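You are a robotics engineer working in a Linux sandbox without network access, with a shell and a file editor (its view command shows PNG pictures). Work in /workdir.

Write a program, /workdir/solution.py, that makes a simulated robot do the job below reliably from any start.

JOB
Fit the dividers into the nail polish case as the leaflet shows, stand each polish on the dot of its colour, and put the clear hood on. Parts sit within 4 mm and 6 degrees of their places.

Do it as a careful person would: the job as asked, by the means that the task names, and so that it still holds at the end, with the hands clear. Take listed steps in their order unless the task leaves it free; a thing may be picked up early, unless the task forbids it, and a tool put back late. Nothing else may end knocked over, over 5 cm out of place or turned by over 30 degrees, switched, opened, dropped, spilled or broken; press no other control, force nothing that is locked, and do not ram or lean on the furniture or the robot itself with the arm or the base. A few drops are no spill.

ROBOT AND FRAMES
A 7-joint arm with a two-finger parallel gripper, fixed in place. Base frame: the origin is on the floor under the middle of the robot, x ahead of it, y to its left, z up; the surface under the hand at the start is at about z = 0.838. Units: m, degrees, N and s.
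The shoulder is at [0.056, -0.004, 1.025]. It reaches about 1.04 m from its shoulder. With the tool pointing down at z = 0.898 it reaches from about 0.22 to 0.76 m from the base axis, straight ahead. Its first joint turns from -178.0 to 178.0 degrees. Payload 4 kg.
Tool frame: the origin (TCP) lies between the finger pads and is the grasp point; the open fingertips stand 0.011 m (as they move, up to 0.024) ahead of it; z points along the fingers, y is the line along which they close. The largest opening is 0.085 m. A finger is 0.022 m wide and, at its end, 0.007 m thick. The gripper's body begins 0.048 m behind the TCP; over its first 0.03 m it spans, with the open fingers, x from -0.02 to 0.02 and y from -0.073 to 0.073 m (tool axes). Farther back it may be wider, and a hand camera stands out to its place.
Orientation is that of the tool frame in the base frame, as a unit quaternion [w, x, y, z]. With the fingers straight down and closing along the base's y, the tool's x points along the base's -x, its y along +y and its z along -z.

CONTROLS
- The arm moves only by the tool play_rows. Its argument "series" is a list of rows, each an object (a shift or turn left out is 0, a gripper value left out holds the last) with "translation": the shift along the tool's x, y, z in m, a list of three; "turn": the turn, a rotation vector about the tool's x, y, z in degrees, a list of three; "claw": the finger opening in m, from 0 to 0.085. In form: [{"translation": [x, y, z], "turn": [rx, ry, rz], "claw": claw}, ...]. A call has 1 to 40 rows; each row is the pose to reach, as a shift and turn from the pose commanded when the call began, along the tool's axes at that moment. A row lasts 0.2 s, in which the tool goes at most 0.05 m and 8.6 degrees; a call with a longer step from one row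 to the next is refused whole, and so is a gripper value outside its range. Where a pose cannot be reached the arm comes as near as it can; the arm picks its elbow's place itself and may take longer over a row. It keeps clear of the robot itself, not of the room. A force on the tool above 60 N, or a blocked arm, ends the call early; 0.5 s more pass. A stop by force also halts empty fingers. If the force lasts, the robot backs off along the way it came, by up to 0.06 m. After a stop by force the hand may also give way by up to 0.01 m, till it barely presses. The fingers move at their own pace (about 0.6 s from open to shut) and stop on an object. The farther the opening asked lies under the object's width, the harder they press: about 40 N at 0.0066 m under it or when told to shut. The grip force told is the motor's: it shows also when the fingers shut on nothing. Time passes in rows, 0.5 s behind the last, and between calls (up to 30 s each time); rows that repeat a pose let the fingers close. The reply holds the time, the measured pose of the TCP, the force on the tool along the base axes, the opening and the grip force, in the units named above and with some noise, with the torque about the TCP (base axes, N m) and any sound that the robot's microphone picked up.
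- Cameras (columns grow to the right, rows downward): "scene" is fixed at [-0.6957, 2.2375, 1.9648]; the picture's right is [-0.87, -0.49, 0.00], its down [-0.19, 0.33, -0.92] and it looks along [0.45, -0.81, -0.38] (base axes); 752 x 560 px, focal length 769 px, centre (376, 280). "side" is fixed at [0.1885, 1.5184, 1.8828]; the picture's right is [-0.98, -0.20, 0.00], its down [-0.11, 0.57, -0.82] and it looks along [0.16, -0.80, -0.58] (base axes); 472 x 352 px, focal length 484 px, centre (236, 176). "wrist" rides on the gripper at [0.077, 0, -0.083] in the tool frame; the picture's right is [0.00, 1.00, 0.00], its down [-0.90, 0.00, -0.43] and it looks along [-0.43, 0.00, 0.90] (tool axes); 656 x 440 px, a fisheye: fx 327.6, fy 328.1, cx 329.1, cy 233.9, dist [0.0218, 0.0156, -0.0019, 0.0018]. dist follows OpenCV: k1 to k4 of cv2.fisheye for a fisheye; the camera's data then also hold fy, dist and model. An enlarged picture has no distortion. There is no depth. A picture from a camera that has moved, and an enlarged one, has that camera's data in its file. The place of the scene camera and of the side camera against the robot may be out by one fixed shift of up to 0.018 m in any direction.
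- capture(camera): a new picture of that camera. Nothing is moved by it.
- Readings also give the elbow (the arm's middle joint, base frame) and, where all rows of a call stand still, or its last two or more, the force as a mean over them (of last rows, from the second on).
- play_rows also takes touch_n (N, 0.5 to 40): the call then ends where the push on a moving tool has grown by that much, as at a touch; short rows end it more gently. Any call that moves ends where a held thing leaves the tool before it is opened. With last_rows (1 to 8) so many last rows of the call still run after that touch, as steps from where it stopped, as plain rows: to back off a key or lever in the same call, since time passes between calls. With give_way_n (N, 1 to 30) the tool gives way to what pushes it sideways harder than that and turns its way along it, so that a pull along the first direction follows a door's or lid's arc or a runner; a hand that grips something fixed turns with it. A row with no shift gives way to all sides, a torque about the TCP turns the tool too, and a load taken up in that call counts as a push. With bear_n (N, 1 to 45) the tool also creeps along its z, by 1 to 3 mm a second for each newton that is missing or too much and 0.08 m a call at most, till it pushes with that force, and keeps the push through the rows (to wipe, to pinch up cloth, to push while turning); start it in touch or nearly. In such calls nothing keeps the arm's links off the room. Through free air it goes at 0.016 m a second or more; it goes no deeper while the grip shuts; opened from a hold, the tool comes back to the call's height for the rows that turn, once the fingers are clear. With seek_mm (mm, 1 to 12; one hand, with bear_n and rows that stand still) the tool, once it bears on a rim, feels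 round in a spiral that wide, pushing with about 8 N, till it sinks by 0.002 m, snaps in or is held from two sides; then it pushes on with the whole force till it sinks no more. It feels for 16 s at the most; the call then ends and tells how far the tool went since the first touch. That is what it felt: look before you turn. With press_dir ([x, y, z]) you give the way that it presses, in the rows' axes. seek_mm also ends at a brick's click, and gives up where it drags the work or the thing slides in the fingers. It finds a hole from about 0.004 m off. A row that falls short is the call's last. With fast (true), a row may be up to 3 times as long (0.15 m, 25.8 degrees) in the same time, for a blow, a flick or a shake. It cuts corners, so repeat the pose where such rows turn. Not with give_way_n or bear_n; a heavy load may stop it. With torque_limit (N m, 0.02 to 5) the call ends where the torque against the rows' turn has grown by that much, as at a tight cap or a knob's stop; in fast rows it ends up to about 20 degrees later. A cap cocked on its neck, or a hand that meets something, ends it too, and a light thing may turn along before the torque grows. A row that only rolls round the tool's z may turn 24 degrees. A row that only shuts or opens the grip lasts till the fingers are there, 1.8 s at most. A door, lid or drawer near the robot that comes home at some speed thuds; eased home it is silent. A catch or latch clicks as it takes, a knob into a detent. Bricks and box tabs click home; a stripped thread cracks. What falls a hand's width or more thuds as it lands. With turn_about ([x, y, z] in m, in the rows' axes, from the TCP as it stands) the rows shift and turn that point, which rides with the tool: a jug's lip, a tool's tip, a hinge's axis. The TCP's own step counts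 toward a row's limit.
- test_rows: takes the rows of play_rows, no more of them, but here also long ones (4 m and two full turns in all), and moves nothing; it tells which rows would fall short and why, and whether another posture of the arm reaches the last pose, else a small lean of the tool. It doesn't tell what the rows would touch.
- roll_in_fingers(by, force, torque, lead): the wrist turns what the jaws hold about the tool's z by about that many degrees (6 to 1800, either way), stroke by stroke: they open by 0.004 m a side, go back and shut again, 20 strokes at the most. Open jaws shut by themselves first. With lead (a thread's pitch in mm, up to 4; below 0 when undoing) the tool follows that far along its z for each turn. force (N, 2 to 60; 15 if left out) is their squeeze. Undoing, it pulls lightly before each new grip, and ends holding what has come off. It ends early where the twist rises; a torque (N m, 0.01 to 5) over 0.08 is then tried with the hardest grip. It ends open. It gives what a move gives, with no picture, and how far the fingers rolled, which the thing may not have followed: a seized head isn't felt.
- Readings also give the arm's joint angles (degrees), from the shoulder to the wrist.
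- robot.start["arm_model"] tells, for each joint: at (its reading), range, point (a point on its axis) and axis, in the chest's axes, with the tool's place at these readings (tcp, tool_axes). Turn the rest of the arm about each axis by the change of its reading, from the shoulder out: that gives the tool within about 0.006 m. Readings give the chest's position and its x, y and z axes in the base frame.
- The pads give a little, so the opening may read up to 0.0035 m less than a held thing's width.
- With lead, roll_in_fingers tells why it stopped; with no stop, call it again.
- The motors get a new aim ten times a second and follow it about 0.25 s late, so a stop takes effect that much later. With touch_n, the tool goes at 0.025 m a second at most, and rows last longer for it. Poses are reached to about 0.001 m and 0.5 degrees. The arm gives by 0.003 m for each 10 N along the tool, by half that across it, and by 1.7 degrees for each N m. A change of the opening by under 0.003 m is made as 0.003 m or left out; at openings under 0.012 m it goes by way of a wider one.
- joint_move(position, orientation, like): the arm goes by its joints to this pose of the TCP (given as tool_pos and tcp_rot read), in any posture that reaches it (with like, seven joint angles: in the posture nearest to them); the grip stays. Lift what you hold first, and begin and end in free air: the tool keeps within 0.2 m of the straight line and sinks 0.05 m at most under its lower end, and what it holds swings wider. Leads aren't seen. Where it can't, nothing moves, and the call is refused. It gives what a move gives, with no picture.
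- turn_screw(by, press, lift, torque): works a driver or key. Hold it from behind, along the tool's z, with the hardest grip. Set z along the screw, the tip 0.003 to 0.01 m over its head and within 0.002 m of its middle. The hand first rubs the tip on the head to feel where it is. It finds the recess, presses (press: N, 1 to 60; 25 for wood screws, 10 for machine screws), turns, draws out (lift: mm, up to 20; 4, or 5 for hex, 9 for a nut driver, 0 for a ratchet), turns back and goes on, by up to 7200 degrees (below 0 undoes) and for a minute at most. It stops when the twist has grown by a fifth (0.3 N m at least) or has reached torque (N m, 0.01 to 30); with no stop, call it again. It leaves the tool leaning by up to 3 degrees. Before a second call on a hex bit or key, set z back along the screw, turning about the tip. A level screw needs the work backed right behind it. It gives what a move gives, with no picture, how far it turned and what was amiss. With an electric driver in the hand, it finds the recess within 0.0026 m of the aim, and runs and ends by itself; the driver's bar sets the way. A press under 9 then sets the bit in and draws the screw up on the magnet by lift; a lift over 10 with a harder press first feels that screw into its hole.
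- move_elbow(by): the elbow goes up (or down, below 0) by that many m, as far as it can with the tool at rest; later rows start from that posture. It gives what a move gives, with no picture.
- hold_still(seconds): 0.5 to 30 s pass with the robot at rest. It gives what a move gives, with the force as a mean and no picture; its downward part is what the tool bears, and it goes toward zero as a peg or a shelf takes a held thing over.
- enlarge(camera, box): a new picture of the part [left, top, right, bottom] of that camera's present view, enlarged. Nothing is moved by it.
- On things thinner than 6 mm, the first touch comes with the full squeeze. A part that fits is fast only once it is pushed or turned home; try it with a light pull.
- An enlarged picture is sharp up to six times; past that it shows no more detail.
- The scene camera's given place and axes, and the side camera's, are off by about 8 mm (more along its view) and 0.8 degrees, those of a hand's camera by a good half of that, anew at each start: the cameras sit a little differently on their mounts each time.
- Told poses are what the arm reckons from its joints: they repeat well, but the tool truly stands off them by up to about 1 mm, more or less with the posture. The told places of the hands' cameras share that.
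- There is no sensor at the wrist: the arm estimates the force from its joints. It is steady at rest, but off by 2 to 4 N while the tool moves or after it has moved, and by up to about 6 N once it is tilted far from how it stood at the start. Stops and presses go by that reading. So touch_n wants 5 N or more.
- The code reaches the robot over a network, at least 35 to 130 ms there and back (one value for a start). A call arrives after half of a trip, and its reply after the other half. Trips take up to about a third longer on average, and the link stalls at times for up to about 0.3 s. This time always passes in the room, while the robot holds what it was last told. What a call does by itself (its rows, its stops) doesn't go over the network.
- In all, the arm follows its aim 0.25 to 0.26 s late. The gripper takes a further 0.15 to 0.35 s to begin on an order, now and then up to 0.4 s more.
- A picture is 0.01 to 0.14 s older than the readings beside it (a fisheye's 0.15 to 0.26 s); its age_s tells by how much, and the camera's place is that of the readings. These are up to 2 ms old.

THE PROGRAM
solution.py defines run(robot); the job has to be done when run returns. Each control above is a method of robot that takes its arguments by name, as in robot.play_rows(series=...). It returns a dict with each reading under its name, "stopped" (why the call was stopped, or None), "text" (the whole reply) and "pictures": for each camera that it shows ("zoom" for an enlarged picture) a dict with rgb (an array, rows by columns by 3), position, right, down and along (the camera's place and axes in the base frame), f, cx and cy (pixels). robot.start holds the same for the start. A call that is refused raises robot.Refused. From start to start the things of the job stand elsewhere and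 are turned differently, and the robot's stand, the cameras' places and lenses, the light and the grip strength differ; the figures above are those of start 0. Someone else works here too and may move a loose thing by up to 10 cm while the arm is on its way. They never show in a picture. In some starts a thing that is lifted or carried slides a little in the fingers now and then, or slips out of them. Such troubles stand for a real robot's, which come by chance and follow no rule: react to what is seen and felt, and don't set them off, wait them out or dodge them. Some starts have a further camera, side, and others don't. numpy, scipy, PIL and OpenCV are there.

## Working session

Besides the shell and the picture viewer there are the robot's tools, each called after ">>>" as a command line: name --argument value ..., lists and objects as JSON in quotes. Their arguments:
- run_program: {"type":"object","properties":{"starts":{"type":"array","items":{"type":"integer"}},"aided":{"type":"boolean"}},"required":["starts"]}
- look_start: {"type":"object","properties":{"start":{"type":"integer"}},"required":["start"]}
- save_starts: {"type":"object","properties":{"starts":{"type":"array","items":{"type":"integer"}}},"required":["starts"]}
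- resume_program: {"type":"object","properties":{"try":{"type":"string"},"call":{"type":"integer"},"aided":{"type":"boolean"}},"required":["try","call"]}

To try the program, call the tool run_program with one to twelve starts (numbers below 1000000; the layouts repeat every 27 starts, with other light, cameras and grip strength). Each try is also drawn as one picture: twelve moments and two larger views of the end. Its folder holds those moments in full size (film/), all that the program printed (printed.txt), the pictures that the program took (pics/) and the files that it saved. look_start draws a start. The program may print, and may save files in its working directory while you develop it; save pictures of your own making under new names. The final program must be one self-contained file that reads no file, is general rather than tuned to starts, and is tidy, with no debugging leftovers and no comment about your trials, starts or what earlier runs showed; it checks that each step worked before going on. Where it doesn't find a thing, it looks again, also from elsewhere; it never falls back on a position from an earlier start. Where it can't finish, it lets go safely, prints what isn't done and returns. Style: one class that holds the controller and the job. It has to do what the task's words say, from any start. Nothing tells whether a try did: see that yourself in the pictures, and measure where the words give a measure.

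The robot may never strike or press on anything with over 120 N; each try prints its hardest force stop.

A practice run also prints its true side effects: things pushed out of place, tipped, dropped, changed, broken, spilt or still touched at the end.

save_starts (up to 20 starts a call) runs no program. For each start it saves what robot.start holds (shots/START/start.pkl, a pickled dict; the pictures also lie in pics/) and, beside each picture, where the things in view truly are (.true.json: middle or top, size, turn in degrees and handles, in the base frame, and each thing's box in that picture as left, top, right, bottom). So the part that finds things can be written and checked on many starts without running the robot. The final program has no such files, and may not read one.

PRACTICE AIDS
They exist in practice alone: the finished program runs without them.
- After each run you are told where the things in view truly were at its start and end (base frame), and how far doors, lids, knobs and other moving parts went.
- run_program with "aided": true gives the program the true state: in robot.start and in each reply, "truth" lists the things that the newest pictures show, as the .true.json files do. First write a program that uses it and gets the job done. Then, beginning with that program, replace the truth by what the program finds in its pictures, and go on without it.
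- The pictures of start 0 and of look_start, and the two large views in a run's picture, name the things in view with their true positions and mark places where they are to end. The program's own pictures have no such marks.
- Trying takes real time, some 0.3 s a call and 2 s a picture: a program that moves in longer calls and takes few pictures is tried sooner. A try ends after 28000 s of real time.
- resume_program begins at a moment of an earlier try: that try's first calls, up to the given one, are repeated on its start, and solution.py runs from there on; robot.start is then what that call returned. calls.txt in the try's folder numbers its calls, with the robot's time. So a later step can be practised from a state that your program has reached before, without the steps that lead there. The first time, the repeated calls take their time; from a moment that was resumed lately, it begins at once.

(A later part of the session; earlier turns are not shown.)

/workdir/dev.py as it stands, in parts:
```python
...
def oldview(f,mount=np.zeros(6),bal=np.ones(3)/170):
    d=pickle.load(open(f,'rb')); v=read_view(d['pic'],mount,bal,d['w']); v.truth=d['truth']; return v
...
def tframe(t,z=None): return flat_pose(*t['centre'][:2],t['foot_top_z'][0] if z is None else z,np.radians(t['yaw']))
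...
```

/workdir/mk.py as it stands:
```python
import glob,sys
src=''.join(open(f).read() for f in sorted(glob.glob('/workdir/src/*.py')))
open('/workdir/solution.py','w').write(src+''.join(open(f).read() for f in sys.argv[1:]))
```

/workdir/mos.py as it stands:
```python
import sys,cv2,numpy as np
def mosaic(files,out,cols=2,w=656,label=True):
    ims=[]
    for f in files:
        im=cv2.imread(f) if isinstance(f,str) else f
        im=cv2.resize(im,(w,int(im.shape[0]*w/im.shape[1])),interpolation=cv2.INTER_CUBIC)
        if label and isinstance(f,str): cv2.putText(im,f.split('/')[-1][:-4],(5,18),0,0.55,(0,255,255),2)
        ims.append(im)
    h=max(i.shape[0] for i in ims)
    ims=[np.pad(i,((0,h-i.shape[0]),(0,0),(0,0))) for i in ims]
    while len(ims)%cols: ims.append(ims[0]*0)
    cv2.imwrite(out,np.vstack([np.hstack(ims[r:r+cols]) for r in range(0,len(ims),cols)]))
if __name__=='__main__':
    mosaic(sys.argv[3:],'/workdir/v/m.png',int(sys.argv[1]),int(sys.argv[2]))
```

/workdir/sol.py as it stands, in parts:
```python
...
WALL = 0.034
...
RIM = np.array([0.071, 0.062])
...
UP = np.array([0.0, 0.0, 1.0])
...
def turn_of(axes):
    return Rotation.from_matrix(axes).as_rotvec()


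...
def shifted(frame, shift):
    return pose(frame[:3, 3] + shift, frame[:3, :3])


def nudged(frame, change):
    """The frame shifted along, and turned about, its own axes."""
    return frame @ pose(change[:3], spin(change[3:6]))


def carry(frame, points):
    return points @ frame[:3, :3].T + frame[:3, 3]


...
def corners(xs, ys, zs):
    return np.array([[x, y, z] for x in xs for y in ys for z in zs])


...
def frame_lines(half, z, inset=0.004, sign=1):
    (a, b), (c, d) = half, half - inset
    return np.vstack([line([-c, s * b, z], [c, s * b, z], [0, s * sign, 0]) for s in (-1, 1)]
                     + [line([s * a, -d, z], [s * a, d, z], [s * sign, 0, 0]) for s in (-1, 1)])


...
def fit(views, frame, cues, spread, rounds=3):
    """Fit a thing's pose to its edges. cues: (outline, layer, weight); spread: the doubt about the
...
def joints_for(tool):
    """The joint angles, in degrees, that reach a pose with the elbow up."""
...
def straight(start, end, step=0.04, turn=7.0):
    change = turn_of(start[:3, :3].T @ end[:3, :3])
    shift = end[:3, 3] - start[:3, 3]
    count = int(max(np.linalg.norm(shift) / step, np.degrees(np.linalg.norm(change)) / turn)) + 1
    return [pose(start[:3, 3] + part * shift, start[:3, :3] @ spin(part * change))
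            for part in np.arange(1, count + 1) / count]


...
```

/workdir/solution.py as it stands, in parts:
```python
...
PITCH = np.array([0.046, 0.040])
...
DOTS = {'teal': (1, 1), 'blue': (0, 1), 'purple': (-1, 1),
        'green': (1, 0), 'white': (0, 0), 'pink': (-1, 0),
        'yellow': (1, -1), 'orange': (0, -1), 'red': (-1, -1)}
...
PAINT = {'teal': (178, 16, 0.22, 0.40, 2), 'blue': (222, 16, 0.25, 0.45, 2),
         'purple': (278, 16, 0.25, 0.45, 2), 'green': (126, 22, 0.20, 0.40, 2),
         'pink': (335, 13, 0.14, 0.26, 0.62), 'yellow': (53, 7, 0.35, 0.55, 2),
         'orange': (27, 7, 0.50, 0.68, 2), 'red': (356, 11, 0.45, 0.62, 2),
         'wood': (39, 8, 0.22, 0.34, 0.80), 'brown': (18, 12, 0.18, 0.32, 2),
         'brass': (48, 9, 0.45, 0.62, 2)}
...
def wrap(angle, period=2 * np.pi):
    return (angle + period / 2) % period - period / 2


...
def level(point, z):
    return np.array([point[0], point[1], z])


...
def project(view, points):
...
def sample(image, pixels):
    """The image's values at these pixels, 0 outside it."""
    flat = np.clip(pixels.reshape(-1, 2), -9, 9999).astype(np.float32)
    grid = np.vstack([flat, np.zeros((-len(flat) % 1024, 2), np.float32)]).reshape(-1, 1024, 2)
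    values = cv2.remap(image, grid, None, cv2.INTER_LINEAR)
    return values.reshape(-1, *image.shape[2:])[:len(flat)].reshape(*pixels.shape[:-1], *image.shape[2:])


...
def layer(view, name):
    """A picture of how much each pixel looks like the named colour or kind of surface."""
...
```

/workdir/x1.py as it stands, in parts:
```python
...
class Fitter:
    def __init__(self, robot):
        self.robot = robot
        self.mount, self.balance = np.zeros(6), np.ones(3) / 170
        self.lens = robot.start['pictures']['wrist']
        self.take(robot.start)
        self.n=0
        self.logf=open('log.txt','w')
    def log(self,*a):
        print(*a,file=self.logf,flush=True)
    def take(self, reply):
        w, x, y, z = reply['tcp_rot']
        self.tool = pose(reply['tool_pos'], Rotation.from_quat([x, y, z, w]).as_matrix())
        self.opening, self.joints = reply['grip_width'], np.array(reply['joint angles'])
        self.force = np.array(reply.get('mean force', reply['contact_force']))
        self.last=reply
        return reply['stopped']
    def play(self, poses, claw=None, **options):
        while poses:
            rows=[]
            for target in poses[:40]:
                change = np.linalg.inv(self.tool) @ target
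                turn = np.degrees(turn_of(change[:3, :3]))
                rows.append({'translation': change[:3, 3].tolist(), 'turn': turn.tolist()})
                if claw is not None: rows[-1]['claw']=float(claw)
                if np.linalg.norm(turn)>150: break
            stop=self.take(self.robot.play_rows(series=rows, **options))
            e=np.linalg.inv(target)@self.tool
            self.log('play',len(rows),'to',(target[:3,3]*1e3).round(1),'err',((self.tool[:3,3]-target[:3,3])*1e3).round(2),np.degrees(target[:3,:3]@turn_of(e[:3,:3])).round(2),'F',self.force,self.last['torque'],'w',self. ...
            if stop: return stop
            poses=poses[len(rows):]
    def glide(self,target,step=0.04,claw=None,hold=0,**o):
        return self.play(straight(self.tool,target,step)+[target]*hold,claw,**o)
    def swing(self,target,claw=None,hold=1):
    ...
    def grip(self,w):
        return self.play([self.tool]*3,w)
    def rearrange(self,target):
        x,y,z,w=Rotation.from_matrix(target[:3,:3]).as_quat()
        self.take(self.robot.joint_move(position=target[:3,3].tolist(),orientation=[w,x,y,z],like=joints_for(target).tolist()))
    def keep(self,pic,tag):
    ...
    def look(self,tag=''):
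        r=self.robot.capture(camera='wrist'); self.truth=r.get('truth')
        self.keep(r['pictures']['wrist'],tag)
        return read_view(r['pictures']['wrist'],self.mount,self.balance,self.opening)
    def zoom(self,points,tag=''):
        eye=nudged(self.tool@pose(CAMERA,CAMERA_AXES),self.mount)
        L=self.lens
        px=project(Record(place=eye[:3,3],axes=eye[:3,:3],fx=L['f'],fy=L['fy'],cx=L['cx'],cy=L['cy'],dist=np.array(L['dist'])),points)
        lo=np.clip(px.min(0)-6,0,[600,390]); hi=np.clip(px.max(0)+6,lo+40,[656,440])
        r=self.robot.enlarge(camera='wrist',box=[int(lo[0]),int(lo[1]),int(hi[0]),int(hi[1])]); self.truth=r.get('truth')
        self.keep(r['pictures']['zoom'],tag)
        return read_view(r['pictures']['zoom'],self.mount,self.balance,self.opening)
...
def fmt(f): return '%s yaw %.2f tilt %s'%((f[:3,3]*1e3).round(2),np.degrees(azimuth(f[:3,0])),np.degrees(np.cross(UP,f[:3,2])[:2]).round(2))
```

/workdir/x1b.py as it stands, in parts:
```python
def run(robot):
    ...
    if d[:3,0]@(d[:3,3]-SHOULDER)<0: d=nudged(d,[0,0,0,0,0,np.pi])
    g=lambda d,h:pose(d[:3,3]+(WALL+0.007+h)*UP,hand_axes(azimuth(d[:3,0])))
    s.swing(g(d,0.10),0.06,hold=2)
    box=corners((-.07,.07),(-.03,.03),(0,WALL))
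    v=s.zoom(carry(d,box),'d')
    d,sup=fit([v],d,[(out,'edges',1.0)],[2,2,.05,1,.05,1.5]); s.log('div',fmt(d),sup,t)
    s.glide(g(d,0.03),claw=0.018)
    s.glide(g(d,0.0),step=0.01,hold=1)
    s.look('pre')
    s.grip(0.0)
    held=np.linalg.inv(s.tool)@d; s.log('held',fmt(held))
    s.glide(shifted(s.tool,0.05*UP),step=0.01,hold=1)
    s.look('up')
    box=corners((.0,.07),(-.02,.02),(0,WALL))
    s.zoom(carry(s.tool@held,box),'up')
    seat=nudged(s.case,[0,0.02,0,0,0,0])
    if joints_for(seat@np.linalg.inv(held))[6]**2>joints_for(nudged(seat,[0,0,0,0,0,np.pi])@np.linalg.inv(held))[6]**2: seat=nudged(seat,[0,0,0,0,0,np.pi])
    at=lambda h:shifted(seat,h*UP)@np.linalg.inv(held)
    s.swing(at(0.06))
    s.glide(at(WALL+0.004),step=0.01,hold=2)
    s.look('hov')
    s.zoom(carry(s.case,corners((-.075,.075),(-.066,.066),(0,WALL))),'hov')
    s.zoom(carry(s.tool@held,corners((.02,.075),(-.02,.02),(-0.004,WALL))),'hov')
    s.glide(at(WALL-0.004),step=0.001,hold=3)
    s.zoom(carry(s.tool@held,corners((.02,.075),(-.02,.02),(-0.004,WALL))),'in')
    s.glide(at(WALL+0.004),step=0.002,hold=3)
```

View /workdir/v/m.png

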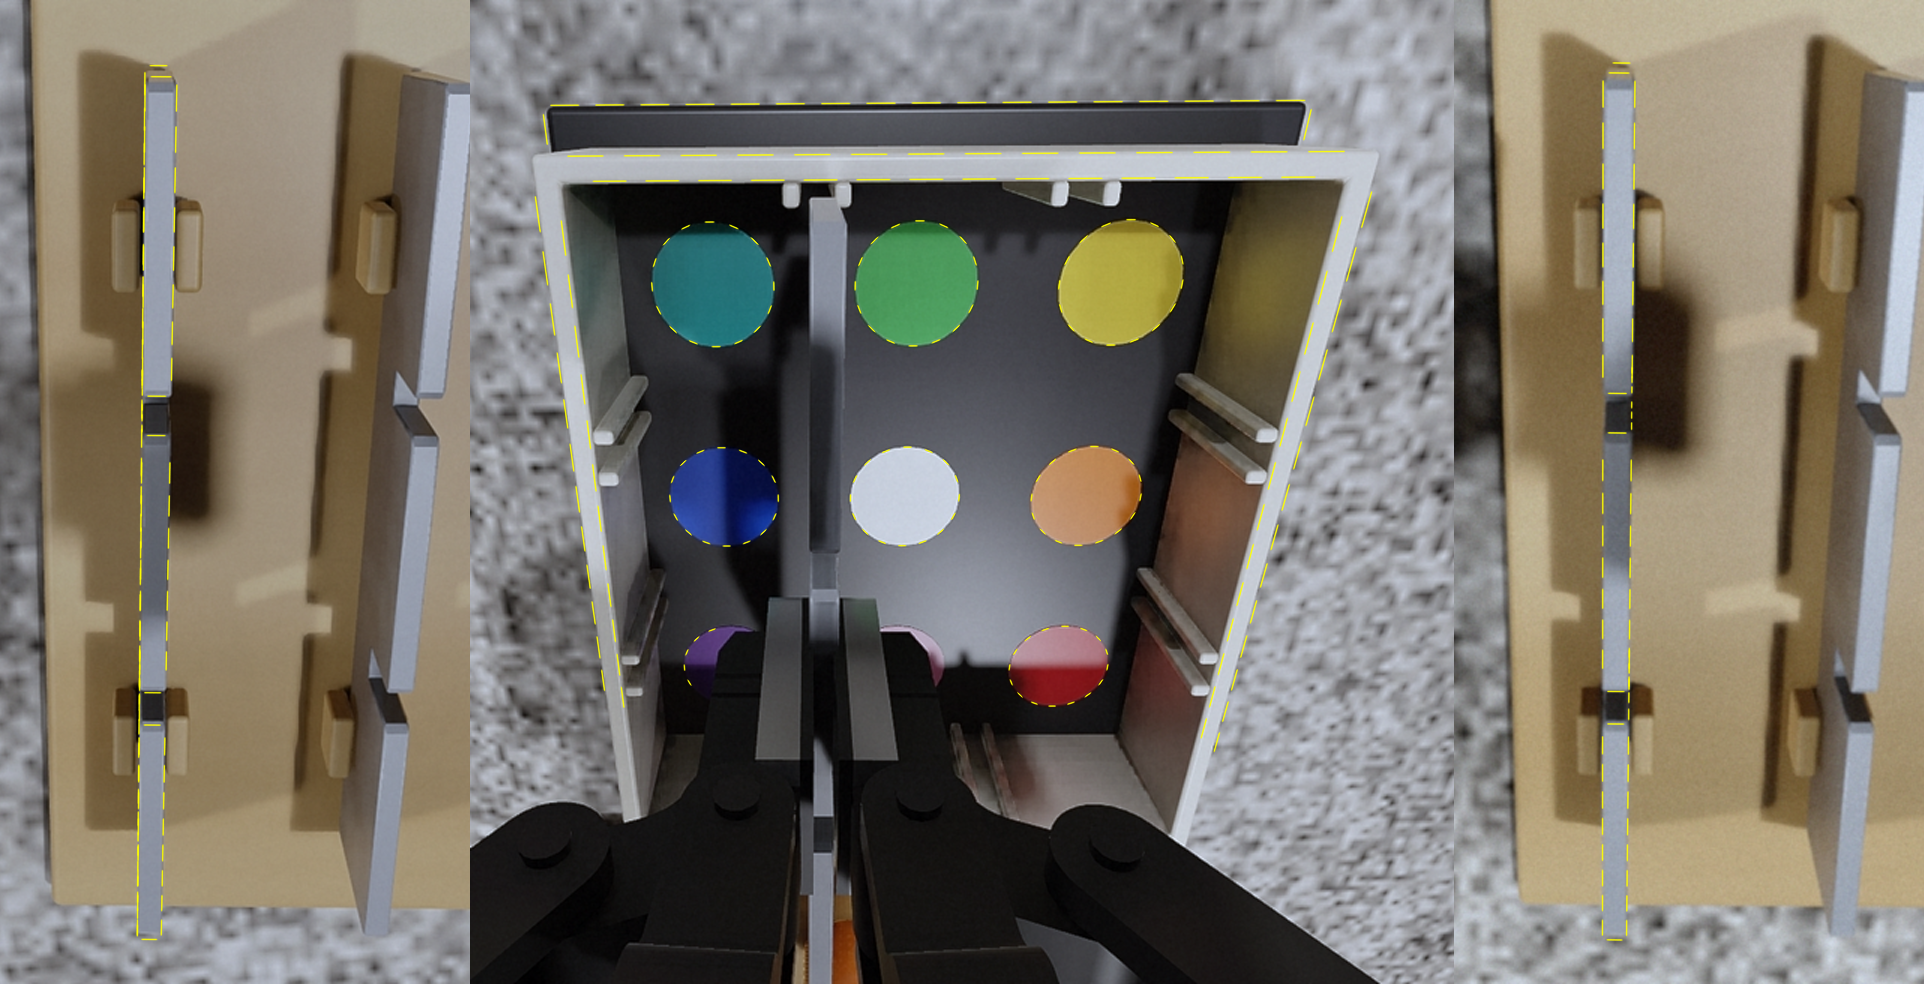

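```bash
cd /workdir && python3 - <<'E'
s=open('x1.py').read()
s=s.replace("""        self.take(robot.start)
""","""        self.take(robot.start); self.aimed=self.tool
""")
s=s.replace("change = np.linalg.inv(self.tool) @ target","change = np.linalg.inv(self.aimed) @ target")
s=s.replace("""            e=np.linalg.inv(target)@self.tool
""","""            e=np.linalg.inv(target)@self.tool
            self.aimed=self.tool if stop else nudged(target,0.25*np.r_[e[:3,3],turn_of(e[:3,:3])])
""")
s=s.replace("like=joints_for(target).tolist()))","like=joints_for(target).tolist())); self.aimed=self.tool")
s=s.replace("straight(self.tool,target,step)","straight(self.aimed,target,step)").replace("[self.tool]*3","[self.aimed]*3")
open('x1.py','w').write(s)
s=open('x1b.py').read()
s=s[:s.index("    s.look('hov')")]
s=s.replace("    s.look('pre')\n","").replace("    s.look('up')\n","").replace("seat=nudged(s.case,[0,0.02,0,0,0,0])","seat=nudged(s.case,[0,0.02,0,0,0,0]); flip=0").replace("seat=nudged(seat,[0,0,0,0,0,np.pi])\n","seat=nudged(seat,[0,0,0,0,0,np.pi]); flip=np.pi\n")
s+='''
    for dx,dy,dr in [(0,0,0),(0,1,0),(0,-1.5,0),(0,2,0),(0,-3,0),(1,0,0),(-1.5,0,0),(2,0,0),(-3,0,0),(0,0,1),(0,0,-2),(0,0,0)]:
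        v=s.zoom(carry(s.case,corners((-.06,.06),(-.055,.055),(0,0))),'hov')
        c2,sup=fit([v],s.case,[(dots_outline,'light',1.)],[2,2,.01,.01,.01,1.5])
        s.log('case moved',fmt(np.linalg.inv(s.case)@c2),sup); s.case=c2
        seat=nudged(nudged(s.case,[0,.02,0,0,0,flip]),[dx/1e3,dy/1e3,0,0,0,np.radians(dr)])
        s.log('TRY',dx,dy,dr)
        s.glide(at(WALL+0.003),step=0.01,hold=1)
        stop=s.glide(at(WALL-0.009),step=0.0015,hold=2,touch_n=7)
        s.log('depth',fmt(np.linalg.inv(nudged(s.case,[0,.02,0,0,0,flip]))@s.tool@held))
        s.glide(at(WALL+0.006),step=0.004,hold=2)
    s.glide(at(WALL+0.003),step=0.01,hold=1)
    s.glide(at(-0.002),step=0.002,hold=2,touch_n=7)
    s.log('depth',fmt(np.linalg.inv(nudged(s.case,[0,.02,0,0,0,flip]))@s.tool@held))
    s.grip(0.014)
    s.glide(shifted(s.aimed,0.1*UP),step=0.01,hold=1)
    s.look('end')
'''
open('x1b.py','w').write(s)
E
python3 mk.py x1.py x1b.py; python3 - <<'E'
import cv2,numpy as np
a=[cv2.imread('/workdir/runs/008_start%d/10up.png'%s)[40:200,270:400] for s in (0,17,12)]+[cv2.imread('/workdir/runs/008_start0/07d.png')[30:190,460:590]]
b=[cv2.imread('/workdir/runs/008_start%d/14in.png'%s)[70:230,270:400] for s in (0,17,12)]+[cv2.imread('/workdir/runs/008_start0/13hov.png')[370:530,0:130]]
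cv2.imwrite('/workdir/v/m.png',cv2.resize(np.vstack([np.hstack(a),np.hstack(b)]),None,fx=3,fy=3,interpolation=cv2.INTER_CUBIC))
E
```

```text
(no output)
```

View /workdir/v/m.png

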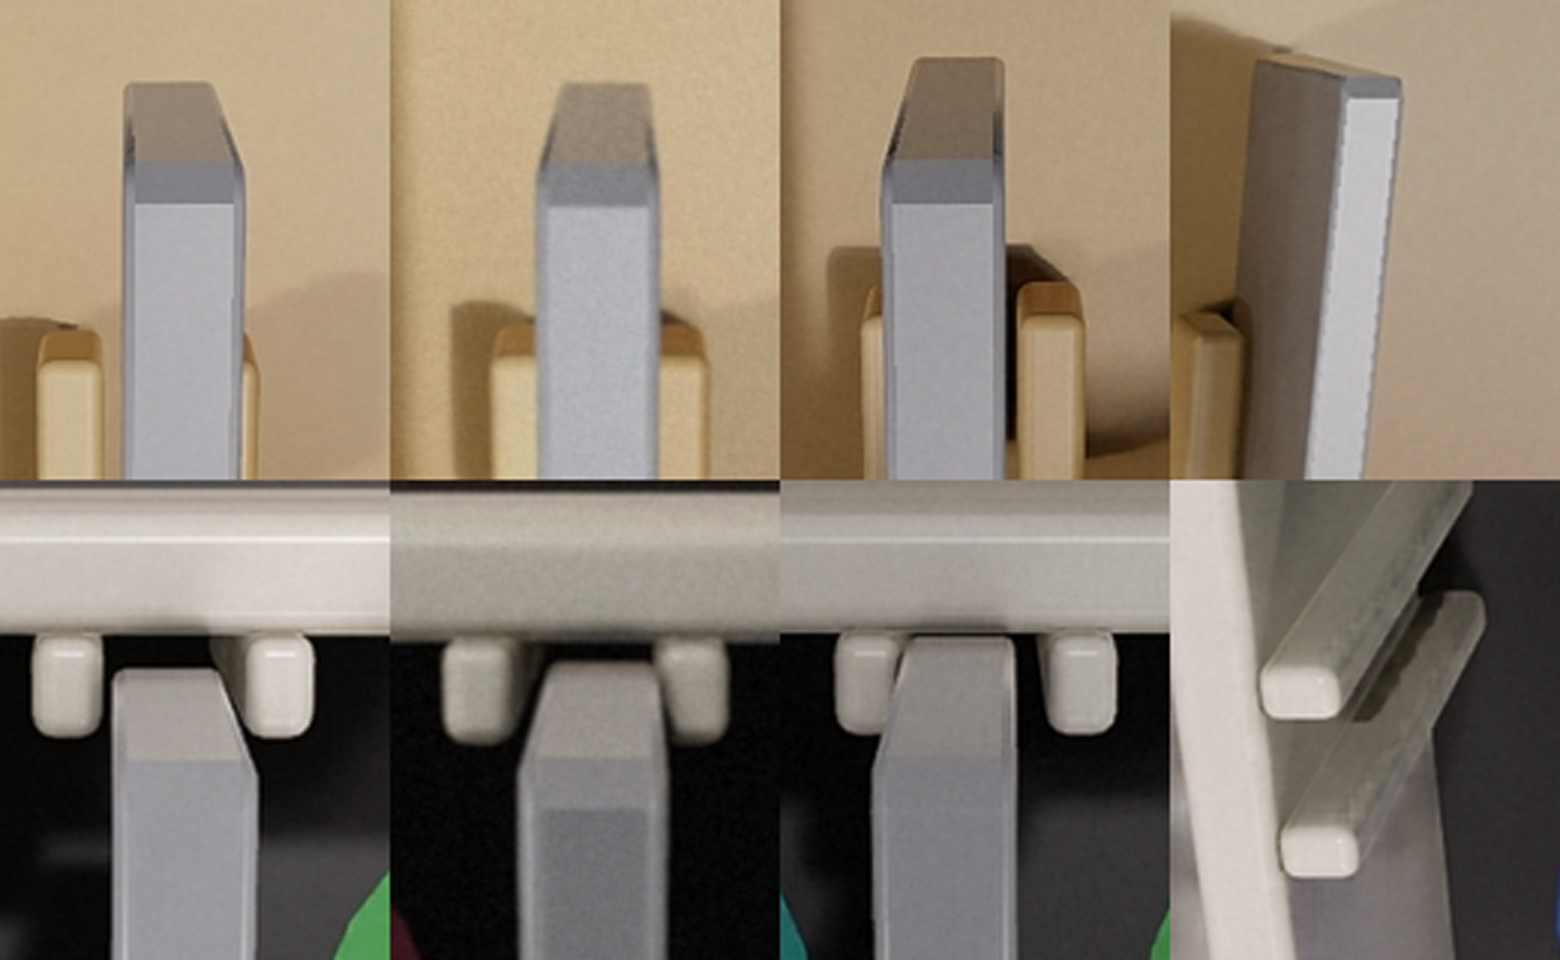

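>>> run_program --starts '[0,17]' --aided true

```text
start 0: the program ran to its end; ended at 113 s after 76 calls; force stops 0; side effects: none; picture: runs/009_start0/film.png
truly, at the start (base frame, m): nail polish case middle [0.583, -0.1, 0.861], turned -91.0 degrees; long grey divider middle [0.551, -0.233, 0.863], turned -6.0 degrees; short brown divider middle [0.543, -0.309, 0.863], turned -6.0 degrees; long grey divider middle [0.547, -0.271, 0.863], turned -6.0 degrees; short brown divider middle [0.539, -0.346, 0.863], turned -6.0 degrees; blue nail polish middle [0.448, 0.278, 0.852], turned 87.0 degrees; yellow nail polish middle [0.456, 0.219, 0.852], turned 90.0 degrees; pink nail polish middle [0.595, 0.189, 0.882], turned 45.0 degrees; teal nail polish middle [0.531, 0.098, 0.882], turned -63.0 degrees; red nail polish middle [0.45, 0.158, 0.852], turned -86.0 degrees; white nail polish middle [0.674, 0.156, 0.882], turned 102.0 degrees; purple nail polish middle [0.681, 0.077, 0.882], turned 11.0 degrees; orange nail polish middle [0.595, 0.056, 0.882], turned 26.0 degrees; green nail polish middle [0.598, 0.134, 0.882], turned 121.0 degrees; clear hood middle [0.528, -0.446, 0.898], turned -96.0 degrees; divider board middle [0.537, -0.368, 0.848], turned -96.0 degrees
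truly, at the end (base frame, m): nail polish case middle [0.582, -0.099, 0.861], turned -90.0 degrees; long grey divider middle [0.603, -0.099, 0.867], turned -90.0 degrees; short brown divider middle [0.543, -0.309, 0.863], turned -6.0 degrees; long grey divider middle [0.547, -0.271, 0.863], turned -6.0 degrees; short brown divider middle [0.539, -0.346, 0.863], turned -6.0 degrees; blue nail polish middle [0.448, 0.278, 0.852], turned 87.0 degrees; yellow nail polish middle [0.456, 0.219, 0.852], turned 90.0 degrees; pink nail polish middle [0.595, 0.189, 0.882], turned 45.0 degrees; teal nail polish middle [0.531, 0.098, 0.882], turned -63.0 degrees; red nail polish middle [0.45, 0.158, 0.852], turned -86.0 degrees; white nail polish middle [0.674, 0.156, 0.882], turned 102.0 degrees; purple nail polish middle [0.681, 0.077, 0.882], turned 11.0 degrees; orange nail polish middle [0.595, 0.056, 0.882], turned 26.0 degrees; green nail polish middle [0.598, 0.134, 0.882], turned 121.0 degrees; clear hood middle [0.528, -0.446, 0.898], turned -96.0 degrees; straightener jaw middle [0.8, -0.171, 0.886], turned to 8.0 degrees (shut 0.0, open 8.0)
truly, parts that move: wax warmer dial turns from 0 (shut) to 180 (open) degrees: 0 at the start, 0 to 0 on the way, 0 at the end; straightener jaw turns from 0 (shut) to 8 (open) degrees: 8 at the start, 8 to 8 on the way, 8 at the end

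start 17: the program ran to its end; ended at 114 s after 76 calls; force stops 0; side effects: none; picture: runs/009_start17/film.png
truly, at the start (base frame, m): nail polish case middle [0.441, 0.36, 0.861], turned -51.0 degrees; long grey divider middle [0.537, 0.275, 0.863], turned 48.0 degrees; short brown divider middle [0.593, 0.224, 0.863], turned 48.0 degrees; long grey divider middle [0.565, 0.25, 0.863], turned 48.0 degrees; short brown divider middle [0.621, 0.199, 0.863], turned 48.0 degrees; blue nail polish middle [0.163, 0.594, 0.882], turned -167.0 degrees; yellow nail polish middle [0.297, 0.588, 0.882], turned -88.0 degrees; pink nail polish middle [0.236, 0.533, 0.882], turned 164.0 degrees; teal nail polish middle [0.33, 0.431, 0.882], turned 58.0 degrees; red nail polish middle [0.339, 0.536, 0.882], turned -18.0 degrees; white nail polish middle [0.217, 0.691, 0.882], turned 151.0 degrees; purple nail polish middle [0.256, 0.486, 0.882], turned 30.0 degrees; orange nail polish middle [0.377, 0.494, 0.882], turned 80.0 degrees; green nail polish middle [0.331, 0.694, 0.852], turned 129.0 degrees; clear hood middle [0.695, 0.132, 0.898], turned -42.0 degrees; polish board middle [0.262, 0.551, 0.842], turned -53.0 degrees
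truly, at the end (base frame, m): nail polish case middle [0.441, 0.359, 0.861], turned -51.0 degrees; long grey divider middle [0.456, 0.372, 0.867], turned 129.0 degrees; short brown divider middle [0.593, 0.224, 0.863], turned 48.0 degrees; long grey divider middle [0.565, 0.25, 0.863], turned 48.0 degrees; short brown divider middle [0.621, 0.199, 0.863], turned 48.0 degrees; blue nail polish middle [0.163, 0.594, 0.882], turned -167.0 degrees; yellow nail polish middle [0.297, 0.588, 0.882], turned -88.0 degrees; pink nail polish middle [0.236, 0.533, 0.882], turned 164.0 degrees; teal nail polish middle [0.33, 0.431, 0.882], turned 58.0 degrees; red nail polish middle [0.339, 0.536, 0.882], turned -18.0 degrees; white nail polish middle [0.217, 0.691, 0.882], turned 151.0 degrees; purple nail polish middle [0.256, 0.486, 0.882], turned 30.0 degrees; orange nail polish middle [0.377, 0.494, 0.882], turned 80.0 degrees; green nail polish middle [0.331, 0.694, 0.852], turned 129.0 degrees; clear hood middle [0.695, 0.132, 0.898], turned -42.0 degrees; straightener jaw middle [0.651, 0.48, 0.886], turned to 8.0 degrees (shut 0.0, open 8.0)
truly, parts that move: wax warmer dial turns from 0 (shut) to 180 (open) degrees: 0 at the start, 0 to 0 on the way, 0 at the end; straightener jaw turns from 0 (shut) to 8 (open) degrees: 8 at the start, 8 to 8 on the way, 8 at the end
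```

```bash
cd /workdir && for s in 0 17; do sed -n '/^case moved/,$p' runs/009_start$s/log.txt | sed 's/to \[[^]]*\]//; s/ q \[[^]]*\]//; s/yaw/y/; s/tilt.*\]//' | cut -c1-210 | awk '/^TRY/{n=0} {n++; if(!(n==5 && /^play/)) print}' ; done
```

```text
case moved [ 0.08 -0.22  0.  ] y 0.00  0.9583333333333334
TRY 0 0 0
play 2  err [ 0.48 -0.09  0.01] [ 0.15  0.23 -0.04] F [-0.4  0.9  2.5] [-0.14, 0.04, 0.14] w 0.004 35.8 
play 11  err [ 0.38  0.01 -0.29] [-0.34 -0.1  -0.04] F [ 0.46 -0.11  0.32] [0.04, 0.12, 0.09] w 0.004 35.9 
depth [ 0.22  0.45 24.71] y -0.04 
case moved [ 0.04  0.14 -0.  ] y 0.02  0.9579088003182215
TRY 0 1 0
play 2  err [ 0.04 -0.43 -0.59] [ 0.15  0.23 -0.06] F [ 1.1  0.5 -0.1] [-0.09, 0.18, 0.0] w 0.004 36.4 
play 10  err [-0.26  0.07  0.11] [ 0.15  0.23 -0.06] F [-0.93  1.06  0.43] [-0.2, 0.0, -0.02] w 0.004 35.8 
depth [-0.17  0.58 25.11] y -0.06 
case moved [-0.17 -0.   -0.  ] y 0.09  0.9583333333333334
TRY 0 -1.5 0
play 2  err [0.04 0.02 0.41] [-0.26 -0.18 -0.15] F [0.8 0.  1. ] [0.05, 0.07, 0.03] w 0.004 35.5 
play 11  err [ 0.94 -0.28 -0.59] [-0.26 -0.18 -0.15] F [ 0.66 -1.08  1.79] [0.06, -0.08, -0.06] w 0.004 36.2 
depth [ 0.44 -0.43 24.41] y -0.15 
case moved [ 0.26 -0.81 -0.  ] y 0.16  0.9590163934426229
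TRY 0 2 0
play 2  err [-0.15  0.17  0.21] [ 0.07 -0.02  0.34] F [ 0.4  0.6 -0.3] [-0.05, 0.04, -0.08] w 0.004 36.4 
play 11  err [ 0.85 -0.13  9.01] [-0.1  -0.34  0.18] F [0.2 0.6 0. ] [-0.05, 0.04, -0.13] w 0.004 36.2 stopped in row 8: the force on the tool changed by as much as was asked; the commanded pose now lies on the
depth [ 0.18  3.1  34.01] y 0.18 
case moved [-0.1  -0.22  0.  ] y -0.00  0.9583857350112978
TRY 0 -3 0
play 2  err [-0.83  0.29  0.31] [ 0.15  0.23 -0.3 ] F [0.2 0.3 0.7] [0.0, 0.02, 0.02] w 0.004 35.7 
play 11  err [ 0.47 -0.11  9.11] [ 0.15  0.23 -0.3 ] F [-0.3 -0.2  2. ] [-0.12, -0.01, 0.1] w 0.004 35.5 stopped in row 7: the force on the tool changed by as much as was asked; the commanded pose now lies on t
depth [ 0.   -2.69 34.11] y -0.30 
case moved [ 0.09  0.22 -0.  ] y 0.01  0.9553427749957808
TRY 1 0 0
play 2  err [-1.44 -0.38 -0.19] [-0.1  -0.34  0.17] F [-0.8  1.   0.1] [-0.23, -0.09, -0.05] w 0.004 36.0 
play 10  err [-0.24 -0.18 -0.39] [-0.26  0.15  0.17] F [0.87 0.93 1.56] [-0.03, 0.07, 0.04] w 0.004 35.7 
depth [ 1.37 -0.34 24.61] y 0.17 
case moved [-0.12 -0.14 -0.  ] y 0.04  0.9568763370315234
TRY -1.5 0 0
play 2  err [-0.94  0.19  0.01] [-0.26  0.15  0.14] F [-0.5 -0.5  0.4] [0.01, -0.1, 0.05] w 0.004 35.3 
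play 11  err [-0.54 -0.81  6.81] [ 0.47 -0.26  0.22] F [ 0.8  0.1 -0.1] [-0.07, 0.0, -0.09] w 0.004 36.0 stopped in row 9: the force on the tool changed by as much as was asked; the commanded pose now lies on t
depth [-1.02 -0.35 31.81] y 0.22 
case moved [-0.4  -0.33  0.  ] y 0.18  0.9508196721311475
TRY 2 0 0
play 2  err [ 0.23  0.53 -0.09] [-0.18  0.07  0.04] F [-0.9  0.2  1.1] [-0.04, -0.23, -0.08] w 0.004 36.0 
play 10  err [-0.07  0.63  0.01] [-0.18  0.07  0.04] F [ 0.54 -0.05  1.35] [-0.09, 0.07, 0.16] w 0.004 35.6 
depth [ 1.5  -0.13 25.01] y 0.04 
case moved [ 0.21  0.13 -0.  ] y 0.04  0.9572649572649573
TRY -3 0 0
play 2  err [-0.26 -0.18  0.01] [-0.18  0.07 -0.08] F [0.2 0.2 0.5] [0.01, 0.07, -0.18] w 0.004 36.3 
play 11  err [0.14 0.12 8.51] [0.23 0.15 0.24] F [1.2 0.5 1.1] [0.01, 0.13, -0.03] w 0.004 35.6 stopped in row 8: the force on the tool changed by as much as was asked; the commanded pose now lies on the row's 
depth [-3.290e+00  3.000e-02  3.351e+01] y 0.24 
case moved [ 0.01 -0.19 -0.  ] y -0.01  0.9592592687376084
TRY 0 0 1
play 2  err [-0.44 -0.37 -0.09] [-0.26 -0.18 -0.42] F [-0.6  0.4  0.3] [-0.14, -0.11, -0.01] w 0.004 35.7 
play 10  err [0.16 0.03 0.01] [-0.26 -0.18 -0.42] F [-0.35 -0.48  1.64] [-0.04, -0.18, -0.1] w 0.004 35.3 
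depth [ 0.15  0.29 25.01] y 0.58 
case moved [-0.46 -0.07 -0.  ] y 0.53  0.957957359577729
TRY 0 0 -2
play 2  err [ 0.24 -0.41 -0.69] [ 0.23  0.14 -0.06] F [ 1.4 -0.6  0.6] [0.11, 0.05, -0.03] w 0.004 36.0 
play 10  err [0.34 0.29 8.31] [ 0.22 -0.18  0.27] F [ 0.4 -0.1  1.2] [0.03, 0.17, -0.04] w 0.004 35.8 stopped in row 8: the force on the tool changed by as much as was asked; the commanded pose now lies on the 
depth [-0.46  0.46 33.31] y -1.73 
case moved [ 0.37 -0.18 -0.  ] y 0.01  0.9560972965154492
TRY 0 0 0
play 2  err [ 0.41  0.06 -0.69] [-0.34  0.07 -0.28] F [ 0.4 -0.8  0.4] [0.05, 0.09, 0.09] w 0.004 36.3 
play 10  err [ 0.01 -0.14  0.21] [-0.34  0.07 -0.28] F [-0.45 -0.03  0.68] [0.22, -0.06, 0.04] w 0.004 36.1 
depth [ 0.38 -0.03 25.21] y -0.28 
play 2  err [ 0.01  0.16 -0.59] [0.06 0.31 0.2 ] F [0.4 0.5 0.8] [-0.03, -0.12, -0.07] w 0.004 36.2 
play 22  err [ 0.71 -0.44  1.91] [-0.26 -0.02 -0.2 ] F [ 0.28 -0.02  4.98] [-0.1, -0.18, -0.09] w 0.004 35.5 
depth [ 0.62  0.72 -0.09] y -0.20 
play 3  err [ 0.23  0.37 -0.37] [-0.19 -0.01 -0.15] F [0.29 0.   2.18] [-0.09, -0.16, -0.06] w 0.0139 0.2 
play 11  err [-0.53 -0.12 -0.58] [-0.15 -0.01 -0.11] F [ 0.2  0.1 -0.4] [-0.1, -0.01, -0.03] w 0.0139 0.1 
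case moved [ 0.29 -0.17 -0.  ] y -0.01  0.9583333333333334
TRY 0 0 0
play 2  err [0.26 0.33 0.35] [-0.06  0.   -0.05] F [-1.4  0.4 -0.6] [-0.07, -0.23, 0.05] w 0.004 31.8 
play 11  err [ 0.06  0.13 -0.15] [-0.01 -0.15 -0.05] F [-0.84  0.4  -0.61] [-0.12, -0.19, 0.2] w 0.004 32.2 
depth [-1.000e-02 -2.100e-01  2.485e+01] y -0.05 
case moved [ 0.07 -0.05 -0.  ] y -0.01  0.9578870541699084
TRY 0 1 0
play 2  err [-0.17  0.14 -0.25] [-0.11 -0.1  -0.05] F [-0.8  0.3  0. ] [-0.11, -0.11, 0.1] w 0.004 31.5 
play 10  err [ 0.33  0.54 -0.55] [-0.17  0.31  0.05] F [-0.24 -0.63  0.04] [0.03, -0.1, 0.22] w 0.004 31.6 
depth [ 0.26  0.65 24.45] y 0.05 
case moved [ 0.22  0.13 -0.  ] y -0.04  0.9582926358672119
TRY 0 -1.5 0
play 2  err [-0.07 -0.51  0.35] [ 0.3  -0.05  0.09] F [-0.1 -1.2 -0.3] [0.18, -0.08, 0.09] w 0.004 31.9 
play 11  err [-0.77 -0.41 -0.55] [0.04 0.21 0.25] F [-2.51 -2.   -1.12] [-0.07, -0.12, 0.17] w 0.004 32.5 
depth [ 0.27 -0.54 24.45] y 0.25 
case moved [-0.08  0.87 -0.  ] y -0.09  0.9576456590270598
TRY 0 2 0
play 2  err [ 0.32 -0.12 -0.05] [0.2  0.   0.18] F [-0.1 -0.4 -0.8] [0.04, -0.01, 0.1] w 0.004 32.0 
play 10  err [0.62 0.48 0.25] [ 0.3  -0.05  0.18] F [0.83 0.96 1.01] [0.19, -0.29, 0.22] w 0.004 31.7 
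depth [ 0.14  1.05 25.25] y 0.18 
case moved [-0.19 -1.43 -0.  ] y -0.02  0.9573986795750391
TRY 0 -3 0
play 2  err [-0.27 -0.28 -0.55] [-0.27  0.1   0.2 ] F [-0.9 -0.5 -1.3] [-0.02, -0.18, 0.07] w 0.004 32.0 
play 10  err [0.23 0.32 8.95] [-0.11  0.15 -0.16] F [-1.6 -1.1 -0.3] [0.13, -0.26, 0.04] w 0.004 31.5 stopped in row 6: the force on the tool changed by as much as was asked; the commanded pose now lies on the 
depth [ 0.11 -3.24 33.95] y -0.16 
case moved [-0.01 -0.19 -0.  ] y 0.03  0.958294676803172
TRY 1 0 0
play 2  err [ 0.37 -0.7   0.05] [-0.06  0.   -0.19] F [-1.3 -1.1 -0.2] [0.17, -0.3, 0.01] w 0.004 31.9 
play 11  err [-0.03 -0.6  -0.45] [ 0.25  0.11 -0.19] F [-0.55 -1.37 -0.01] [0.08, -0.09, 0.17] w 0.004 32.1 
depth [ 0.74  0.34 24.55] y -0.19 
case moved [ 0.15 -0.1   0.  ] y 0.54  0.9583333333333334
TRY -1.5 0 0
play 2  err [-0.18 -0.52  0.05] [ 0.2   0.   -0.22] F [-1.   0.1 -1.4] [-0.13, -0.18, 0.17] w 0.004 31.8 
play 11  err [-0.78  0.48 -0.65] [ 0.04 -0.05  0.14] F [-0.89  0.79 -0.39] [0.03, -0.07, 0.09] w 0.004 31.8 
depth [-0.63  0.26 24.35] y 0.14 
case moved [ 0.53 -0.03 -0.  ] y -0.50  0.959349593495935
TRY 2 0 0
play 2  err [-0.32 -0.58 -0.25] [ 0.04 -0.05  0.12] F [-0.6 -0.8 -1. ] [0.12, -0.08, 0.17] w 0.004 31.8 
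play 10  err [ 0.78 -0.88  6.95] [-0.01 -0.15  0.12] F [-0.8 -1.1  0.2] [0.08, -0.15, 0.11] w 0.004 31.5 stopped in row 7: the force on the tool changed by as much as was asked; the commanded pose now lies on t
depth [ 0.75 -0.15 31.95] y 0.12 
case moved [ 0.09  0.05 -0.  ] y -0.02  0.9572649572649573
TRY -3 0 0
play 2  err [-0.83  0.78 -0.05] [ 0.04 -0.05  0.14] F [-1.6  1.2  0.1] [-0.31, -0.21, 0.0] w 0.004 31.8 
play 10  err [-1.23  1.68  7.15] [-0.26 -0.41  0.04] F [-1.2  0.   0.5] [-0.01, -0.14, 0.05] w 0.004 32.2 stopped in row 7: the force on the tool changed by as much as was asked; the commanded pose now lies on 
depth [-1.25 -0.2  32.15] y 0.04 
case moved [-0.28  0.15 -0.  ] y 0.01  0.96
TRY 0 0 1
play 2  err [ 0.21 -0.99  0.15] [ 0.4   0.16 -0.21] F [-0.1 -0.1 -0.7] [-0.03, 0.01, 0.09] w 0.004 32.3 
play 11  err [ 0.31 -0.99  0.25] [ 0.4   0.16 -0.21] F [-0.31 -0.26  0.04] [0.02, -0.06, 0.12] w 0.004 31.7 
depth [-0.66  0.29 25.25] y 0.79 
case moved [ 0.36 -0.24 -0.  ] y 0.19  0.959349593495935
TRY 0 0 -2
play 2  err [0.29 0.1  0.15] [-0.12  0.15 -0.22] F [-0.6  0.3 -0.7] [-0.15, -0.09, 0.07] w 0.004 31.1 
play 11  err [0.69 0.1  8.65] [0.39 0.15 0.04] F [-0.7  0.4  0.5] [-0.18, -0.23, 0.14] w 0.004 31.7 stopped in row 7: the force on the tool changed by as much as was asked; the commanded pose now lies on the ro
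depth [-0.05 -0.69 33.65] y -1.96 
case moved [-0.53 -0.37 -0.  ] y 0.00  0.9590163934426229
TRY 0 0 0
play 2  err [-0.08 -0.39 -0.55] [-0.21 -0.05 -0.27] F [-1.9 -0.1 -0.4] [-0.01, -0.27, 0.11] w 0.004 31.6 
play 10  err [ 0.12 -0.09  0.05] [-0.21 -0.05 -0.17] F [-0.69  0.67 -0.2 ] [-0.11, -0.18, 0.13] w 0.004 31.9 
depth [-0.29  0.03 25.05] y -0.17 
play 2  err [ 0.02 -0.29 -0.25] [-0.21 -0.05  0.19] F [-0.2 -0.7 -0.4] [0.07, -0.04, 0.14] w 0.004 31.5 
play 22  err [-0.28  0.81  2.15] [-0.11 -0.1   0.19] F [ 0.55 -0.88  2.08] [0.12, 0.07, 0.1] w 0.004 31.9 
depth [ 0.7  -0.3   0.15] y 0.19 
play 3  err [-0.51  0.31 -0.49] [-0.08 -0.08  0.14] F [ 0.12 -0.86 -0.02] [0.0, -0.03, 0.12] w 0.0139 0.1 
play 11  err [-0.18 -0.57 -0.07] [-0.06 -0.06  0.11] F [-0.3 -0.4 -0.9] [0.09, -0.09, -0.04] w 0.0139 0.2 
```

```bash
cd /workdir
grep -h -m2 stopped runs/009_start0/log.txt | sed 's/.*stopped/stopped/'; cat > t4.py <<'E'
from dev import *
# colour statistics of polishes, dots, dividers from truth-projected points
import collections
S=collections.defaultdict(list)
for st in (4,17,24,19):
    D=f'runs/007_start{st}/'; m,bal,case=pickle.load(open(D+'cal.pk','rb'))
    for i in range(10):
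        v=oldview(D+f's{i}.pkl',m,bal); H=layer(v,'hsv')
        for t in v.truth:
            if 'nail polish' in t['name'] and 'case' not in t['name']:
                P=np.array(t['centre'])+(np.array([[0,0,-.018]]) if t['tilt']<30 else np.zeros((1,3)))+np.random.randn(12,3)*.003
                px=project(v,P); ok=sample(v.clear,px)>.99
                S[t['name'].split()[0],st]+=list(sample(H,px)[ok])
        for c in DOTS:
            P=carry(case,level(PITCH*DOTS[c],0)+np.random.randn(6,3)*[.003,.003,0]); px=project(v,P)
            if np.linalg.norm(v.place[:2]-case[:2,3])<.2: S['dot '+c,st]+=list(sample(H,px)[sample(v.clear,px)>.99])
for n in sorted({k[0] for k in S}):
    s=''
    for st in (4,17,24,19):
        a=np.array(S[n,st]); h0=PAINT.get(n.split()[-1],[0])[0]; h=wrap(a[:,0]-h0,360)+h0
        s+=' | %3.0f %3.0f %3.0f s%.2f %.2f v%.2f'%(*np.percentile(h,[15,50,85]),*np.percentile(a[:,1],[15,50]),np.median(a[:,2]))
    print('%-11s'%n,s)
E
python3 t4.py
```

```text
stopped in row 8: the force on the tool changed by as much as was asked; the commanded pose now lies on the row's line, as far along as the tool got
stopped in row 7: the force on the tool changed by as much as was asked; the commanded pose now lies on the row's line, as far along as the tool got
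blue         | 226 230 237 s0.45 0.62 v0.90 | 227 230 236 s0.49 0.60 v0.96 | 227 235 379 s0.18 0.51 v0.68 | 226 229 236 s0.48 0.62 v1.04
dot blue     | 222 223 224 s0.22 0.68 v1.16 | 223 223 224 s0.24 0.70 v1.15 | 222 224 226 s0.23 0.67 v1.25 | 223 224 225 s0.27 0.72 v1.23
dot green    | 131 133 136 s0.33 0.44 v1.00 | 131 133 135 s0.38 0.47 v0.99 | 130 131 132 s0.35 0.45 v1.08 | 132 134 151 s0.21 0.47 v1.00
dot orange   |  24  28  32 s0.27 0.45 v1.14 |  24  27  31 s0.33 0.49 v1.12 |  26  29  33 s0.29 0.43 v1.21 |  23  27  30 s0.33 0.49 v1.20
dot pink     | 301 317 320 s0.13 0.24 v1.10 | 298 314 319 s0.14 0.24 v1.13 | 301 312 316 s0.13 0.22 v1.18 | 301 316 319 s0.16 0.27 v1.17
dot purple   | 253 271 272 s0.20 0.62 v0.85 | 252 270 271 s0.22 0.64 v0.87 | 259 273 274 s0.23 0.60 v0.94 | 254 270 271 s0.25 0.66 v0.91
dot red      | 353 355 357 s0.37 0.52 v0.91 | 353 356 356 s0.40 0.56 v0.91 | 354 355 357 s0.39 0.49 v1.01 | 351 354 356 s0.42 0.54 v0.93
dot teal     | 182 184 195 s0.18 0.54 v0.90 | 182 184 197 s0.21 0.55 v0.86 | 182 184 200 s0.16 0.55 v0.98 | 184 185 196 s0.24 0.62 v0.90
dot white    | -153 -152 -151 s0.08 0.09 v1.34 | -147 -146 -144 s0.09 0.10 v1.34 | -145 -144 -143 s0.09 0.09 v1.35 | -144 -143 -142 s0.09 0.09 v1.44
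dot yellow   |  56  57  60 s0.18 0.38 v1.12 |  55  56  58 s0.23 0.42 v1.11 |  55  56  57 s0.22 0.39 v1.21 |  54  55  56 s0.29 0.37 v1.16
green        | 103 126 130 s0.54 0.57 v0.84 | 100 124 130 s0.50 0.56 v0.84 |  99 110 124 s0.40 0.52 v0.82 |  97 112 125 s0.47 0.56 v0.80
orange       |  30  32  34 s0.57 0.65 v1.11 |  29  31  32 s0.58 0.67 v1.13 |  29  33  35 s0.51 0.65 v1.17 |  30  33  35 s0.36 0.65 v1.21
pink         | 316 322 338 s0.22 0.26 v1.07 | 318 330 344 s0.27 0.33 v1.05 | 321 333 345 s0.24 0.28 v1.07 | 316 329 339 s0.22 0.30 v1.12
purple       | 272 275 289 s0.46 0.53 v0.86 | 273 277 286 s0.50 0.57 v0.83 | 273 279 290 s0.43 0.51 v0.86 | 271 276 284 s0.44 0.56 v0.92
red          | 357 364 369 s0.58 0.70 v0.93 | 355 361 404 s0.55 0.67 v1.00 | 356 363 371 s0.60 0.67 v1.01 | 331 363 371 s0.55 0.73 v0.95
teal         | 168 179 182 s0.40 0.51 v0.74 | 157 175 182 s0.33 0.49 v0.76 | 173 182 184 s0.37 0.48 v0.96 | 170 182 185 s0.37 0.51 v0.80
white        | -156  26 115 s0.02 0.05 v1.05 | -153 -144  42 s0.02 0.05 v1.12 | -143 -136  35 s0.02 0.05 v1.18 | -157 -143  83 s0.03 0.07 v1.27
yellow       |  51  54  57 s0.53 0.62 v1.08 |  47  53  57 s0.51 0.64 v1.13 |  54  56  58 s0.32 0.48 v1.20 |  51  55  56 s0.54 0.62 v1.20
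```

```bash
cd /workdir && cat > t5.py <<'E'
from dev import *
import collections
S=collections.defaultdict(list)
for st in (4,17,24,19):
    D=f'runs/007_start{st}/'; m,bal,case=pickle.load(open(D+'cal.pk','rb'))
    for i in range(10):
        v=oldview(D+f's{i}.pkl',m,bal); H=np.dstack([layer(v,'hsv'),layer(v,'tint')])
        def add(n,P):
            if np.linalg.norm(v.place[:2]-P[0,:2])<.25:
                px=project(v,P); S[n,st]+=list(sample(H,px)[sample(v.clear,px)>.99])
        for t in v.truth:
            f=tframe(t); r=lambda a,b,c:carry(f,np.random.uniform([-a,-b,c[0]],[a,b,c[1]],(40,3)))
            if t['name'].endswith('divider'): add(t['name'].split()[1]+' top',r(.06,.0,(.034,.034))); add(t['name'].split()[1]+' side',r(.06,0,(.016,.028)))
            if t['name']=='clear hood': add('hood',r(.07,.06,(.078,.078))); add('knob',r(.007,.007,(.095,.1)))
            if t['name']=='polish board': add('wood',r(.14,.08,(.008,.008)))
        add('counter',carry(case,np.random.uniform([-.1,-.2,0],[.1,-.12,0],(50,3))))
        add('rim',carry(case,frame_lines(RIM-.002,WALL)[:,:3])); add('floor',carry(case,corners((-.023,.023),(-.02,.02),(0,))))
for n in sorted({k[0] for k in S}):
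    s=''
    for st in (4,17,24):
        a=np.array(S[n,st]); 
        if not len(a): continue
        h=wrap(a[:,0],360)
        s+=' | %3.0f %3.0f %3.0f s%.2f %.2f %.2f v%.2f %.2f %.2f t%.2f %.2f'%(*np.percentile(h,[15,50,85]),*np.percentile(a[:,1],[15,50,85]),*np.percentile(a[:,2],[15,50,85]),*np.percentile(a[:,3],[15,85]))
    print('%-10s'%n,s)
E
python3 t5.py; python3 - <<'E'
import cv2,numpy as np
a=[cv2.imread('/workdir/runs/007_start19/s%d.png'%i) for i in (4,5,8)]+[cv2.imread('/workdir/runs/007_start24/s%d.png'%i) for i in (5,7,8)]
cv2.imwrite('/workdir/v/m.png',np.vstack([np.hstack(a[:3]),np.hstack(a[3:])]))
E
```

```text
Traceback (most recent call last):
  File "/workdir/t5.py", line 12, in <module>
    f=tframe(t); r=lambda a,b,c:carry(f,np.random.uniform([-a,-b,c[0]],[a,b,c[1]],(40,3)))
  File "/workdir/dev.py", line 22, in tframe
    def tframe(t,z=None): return flat_pose(*t['centre'][:2],t['foot_top_z'][0] if z is None else z,np.radians(t['yaw']))
                                                            ~^^^^^^^^^^^^^^
KeyError: 'foot_top_z'
```

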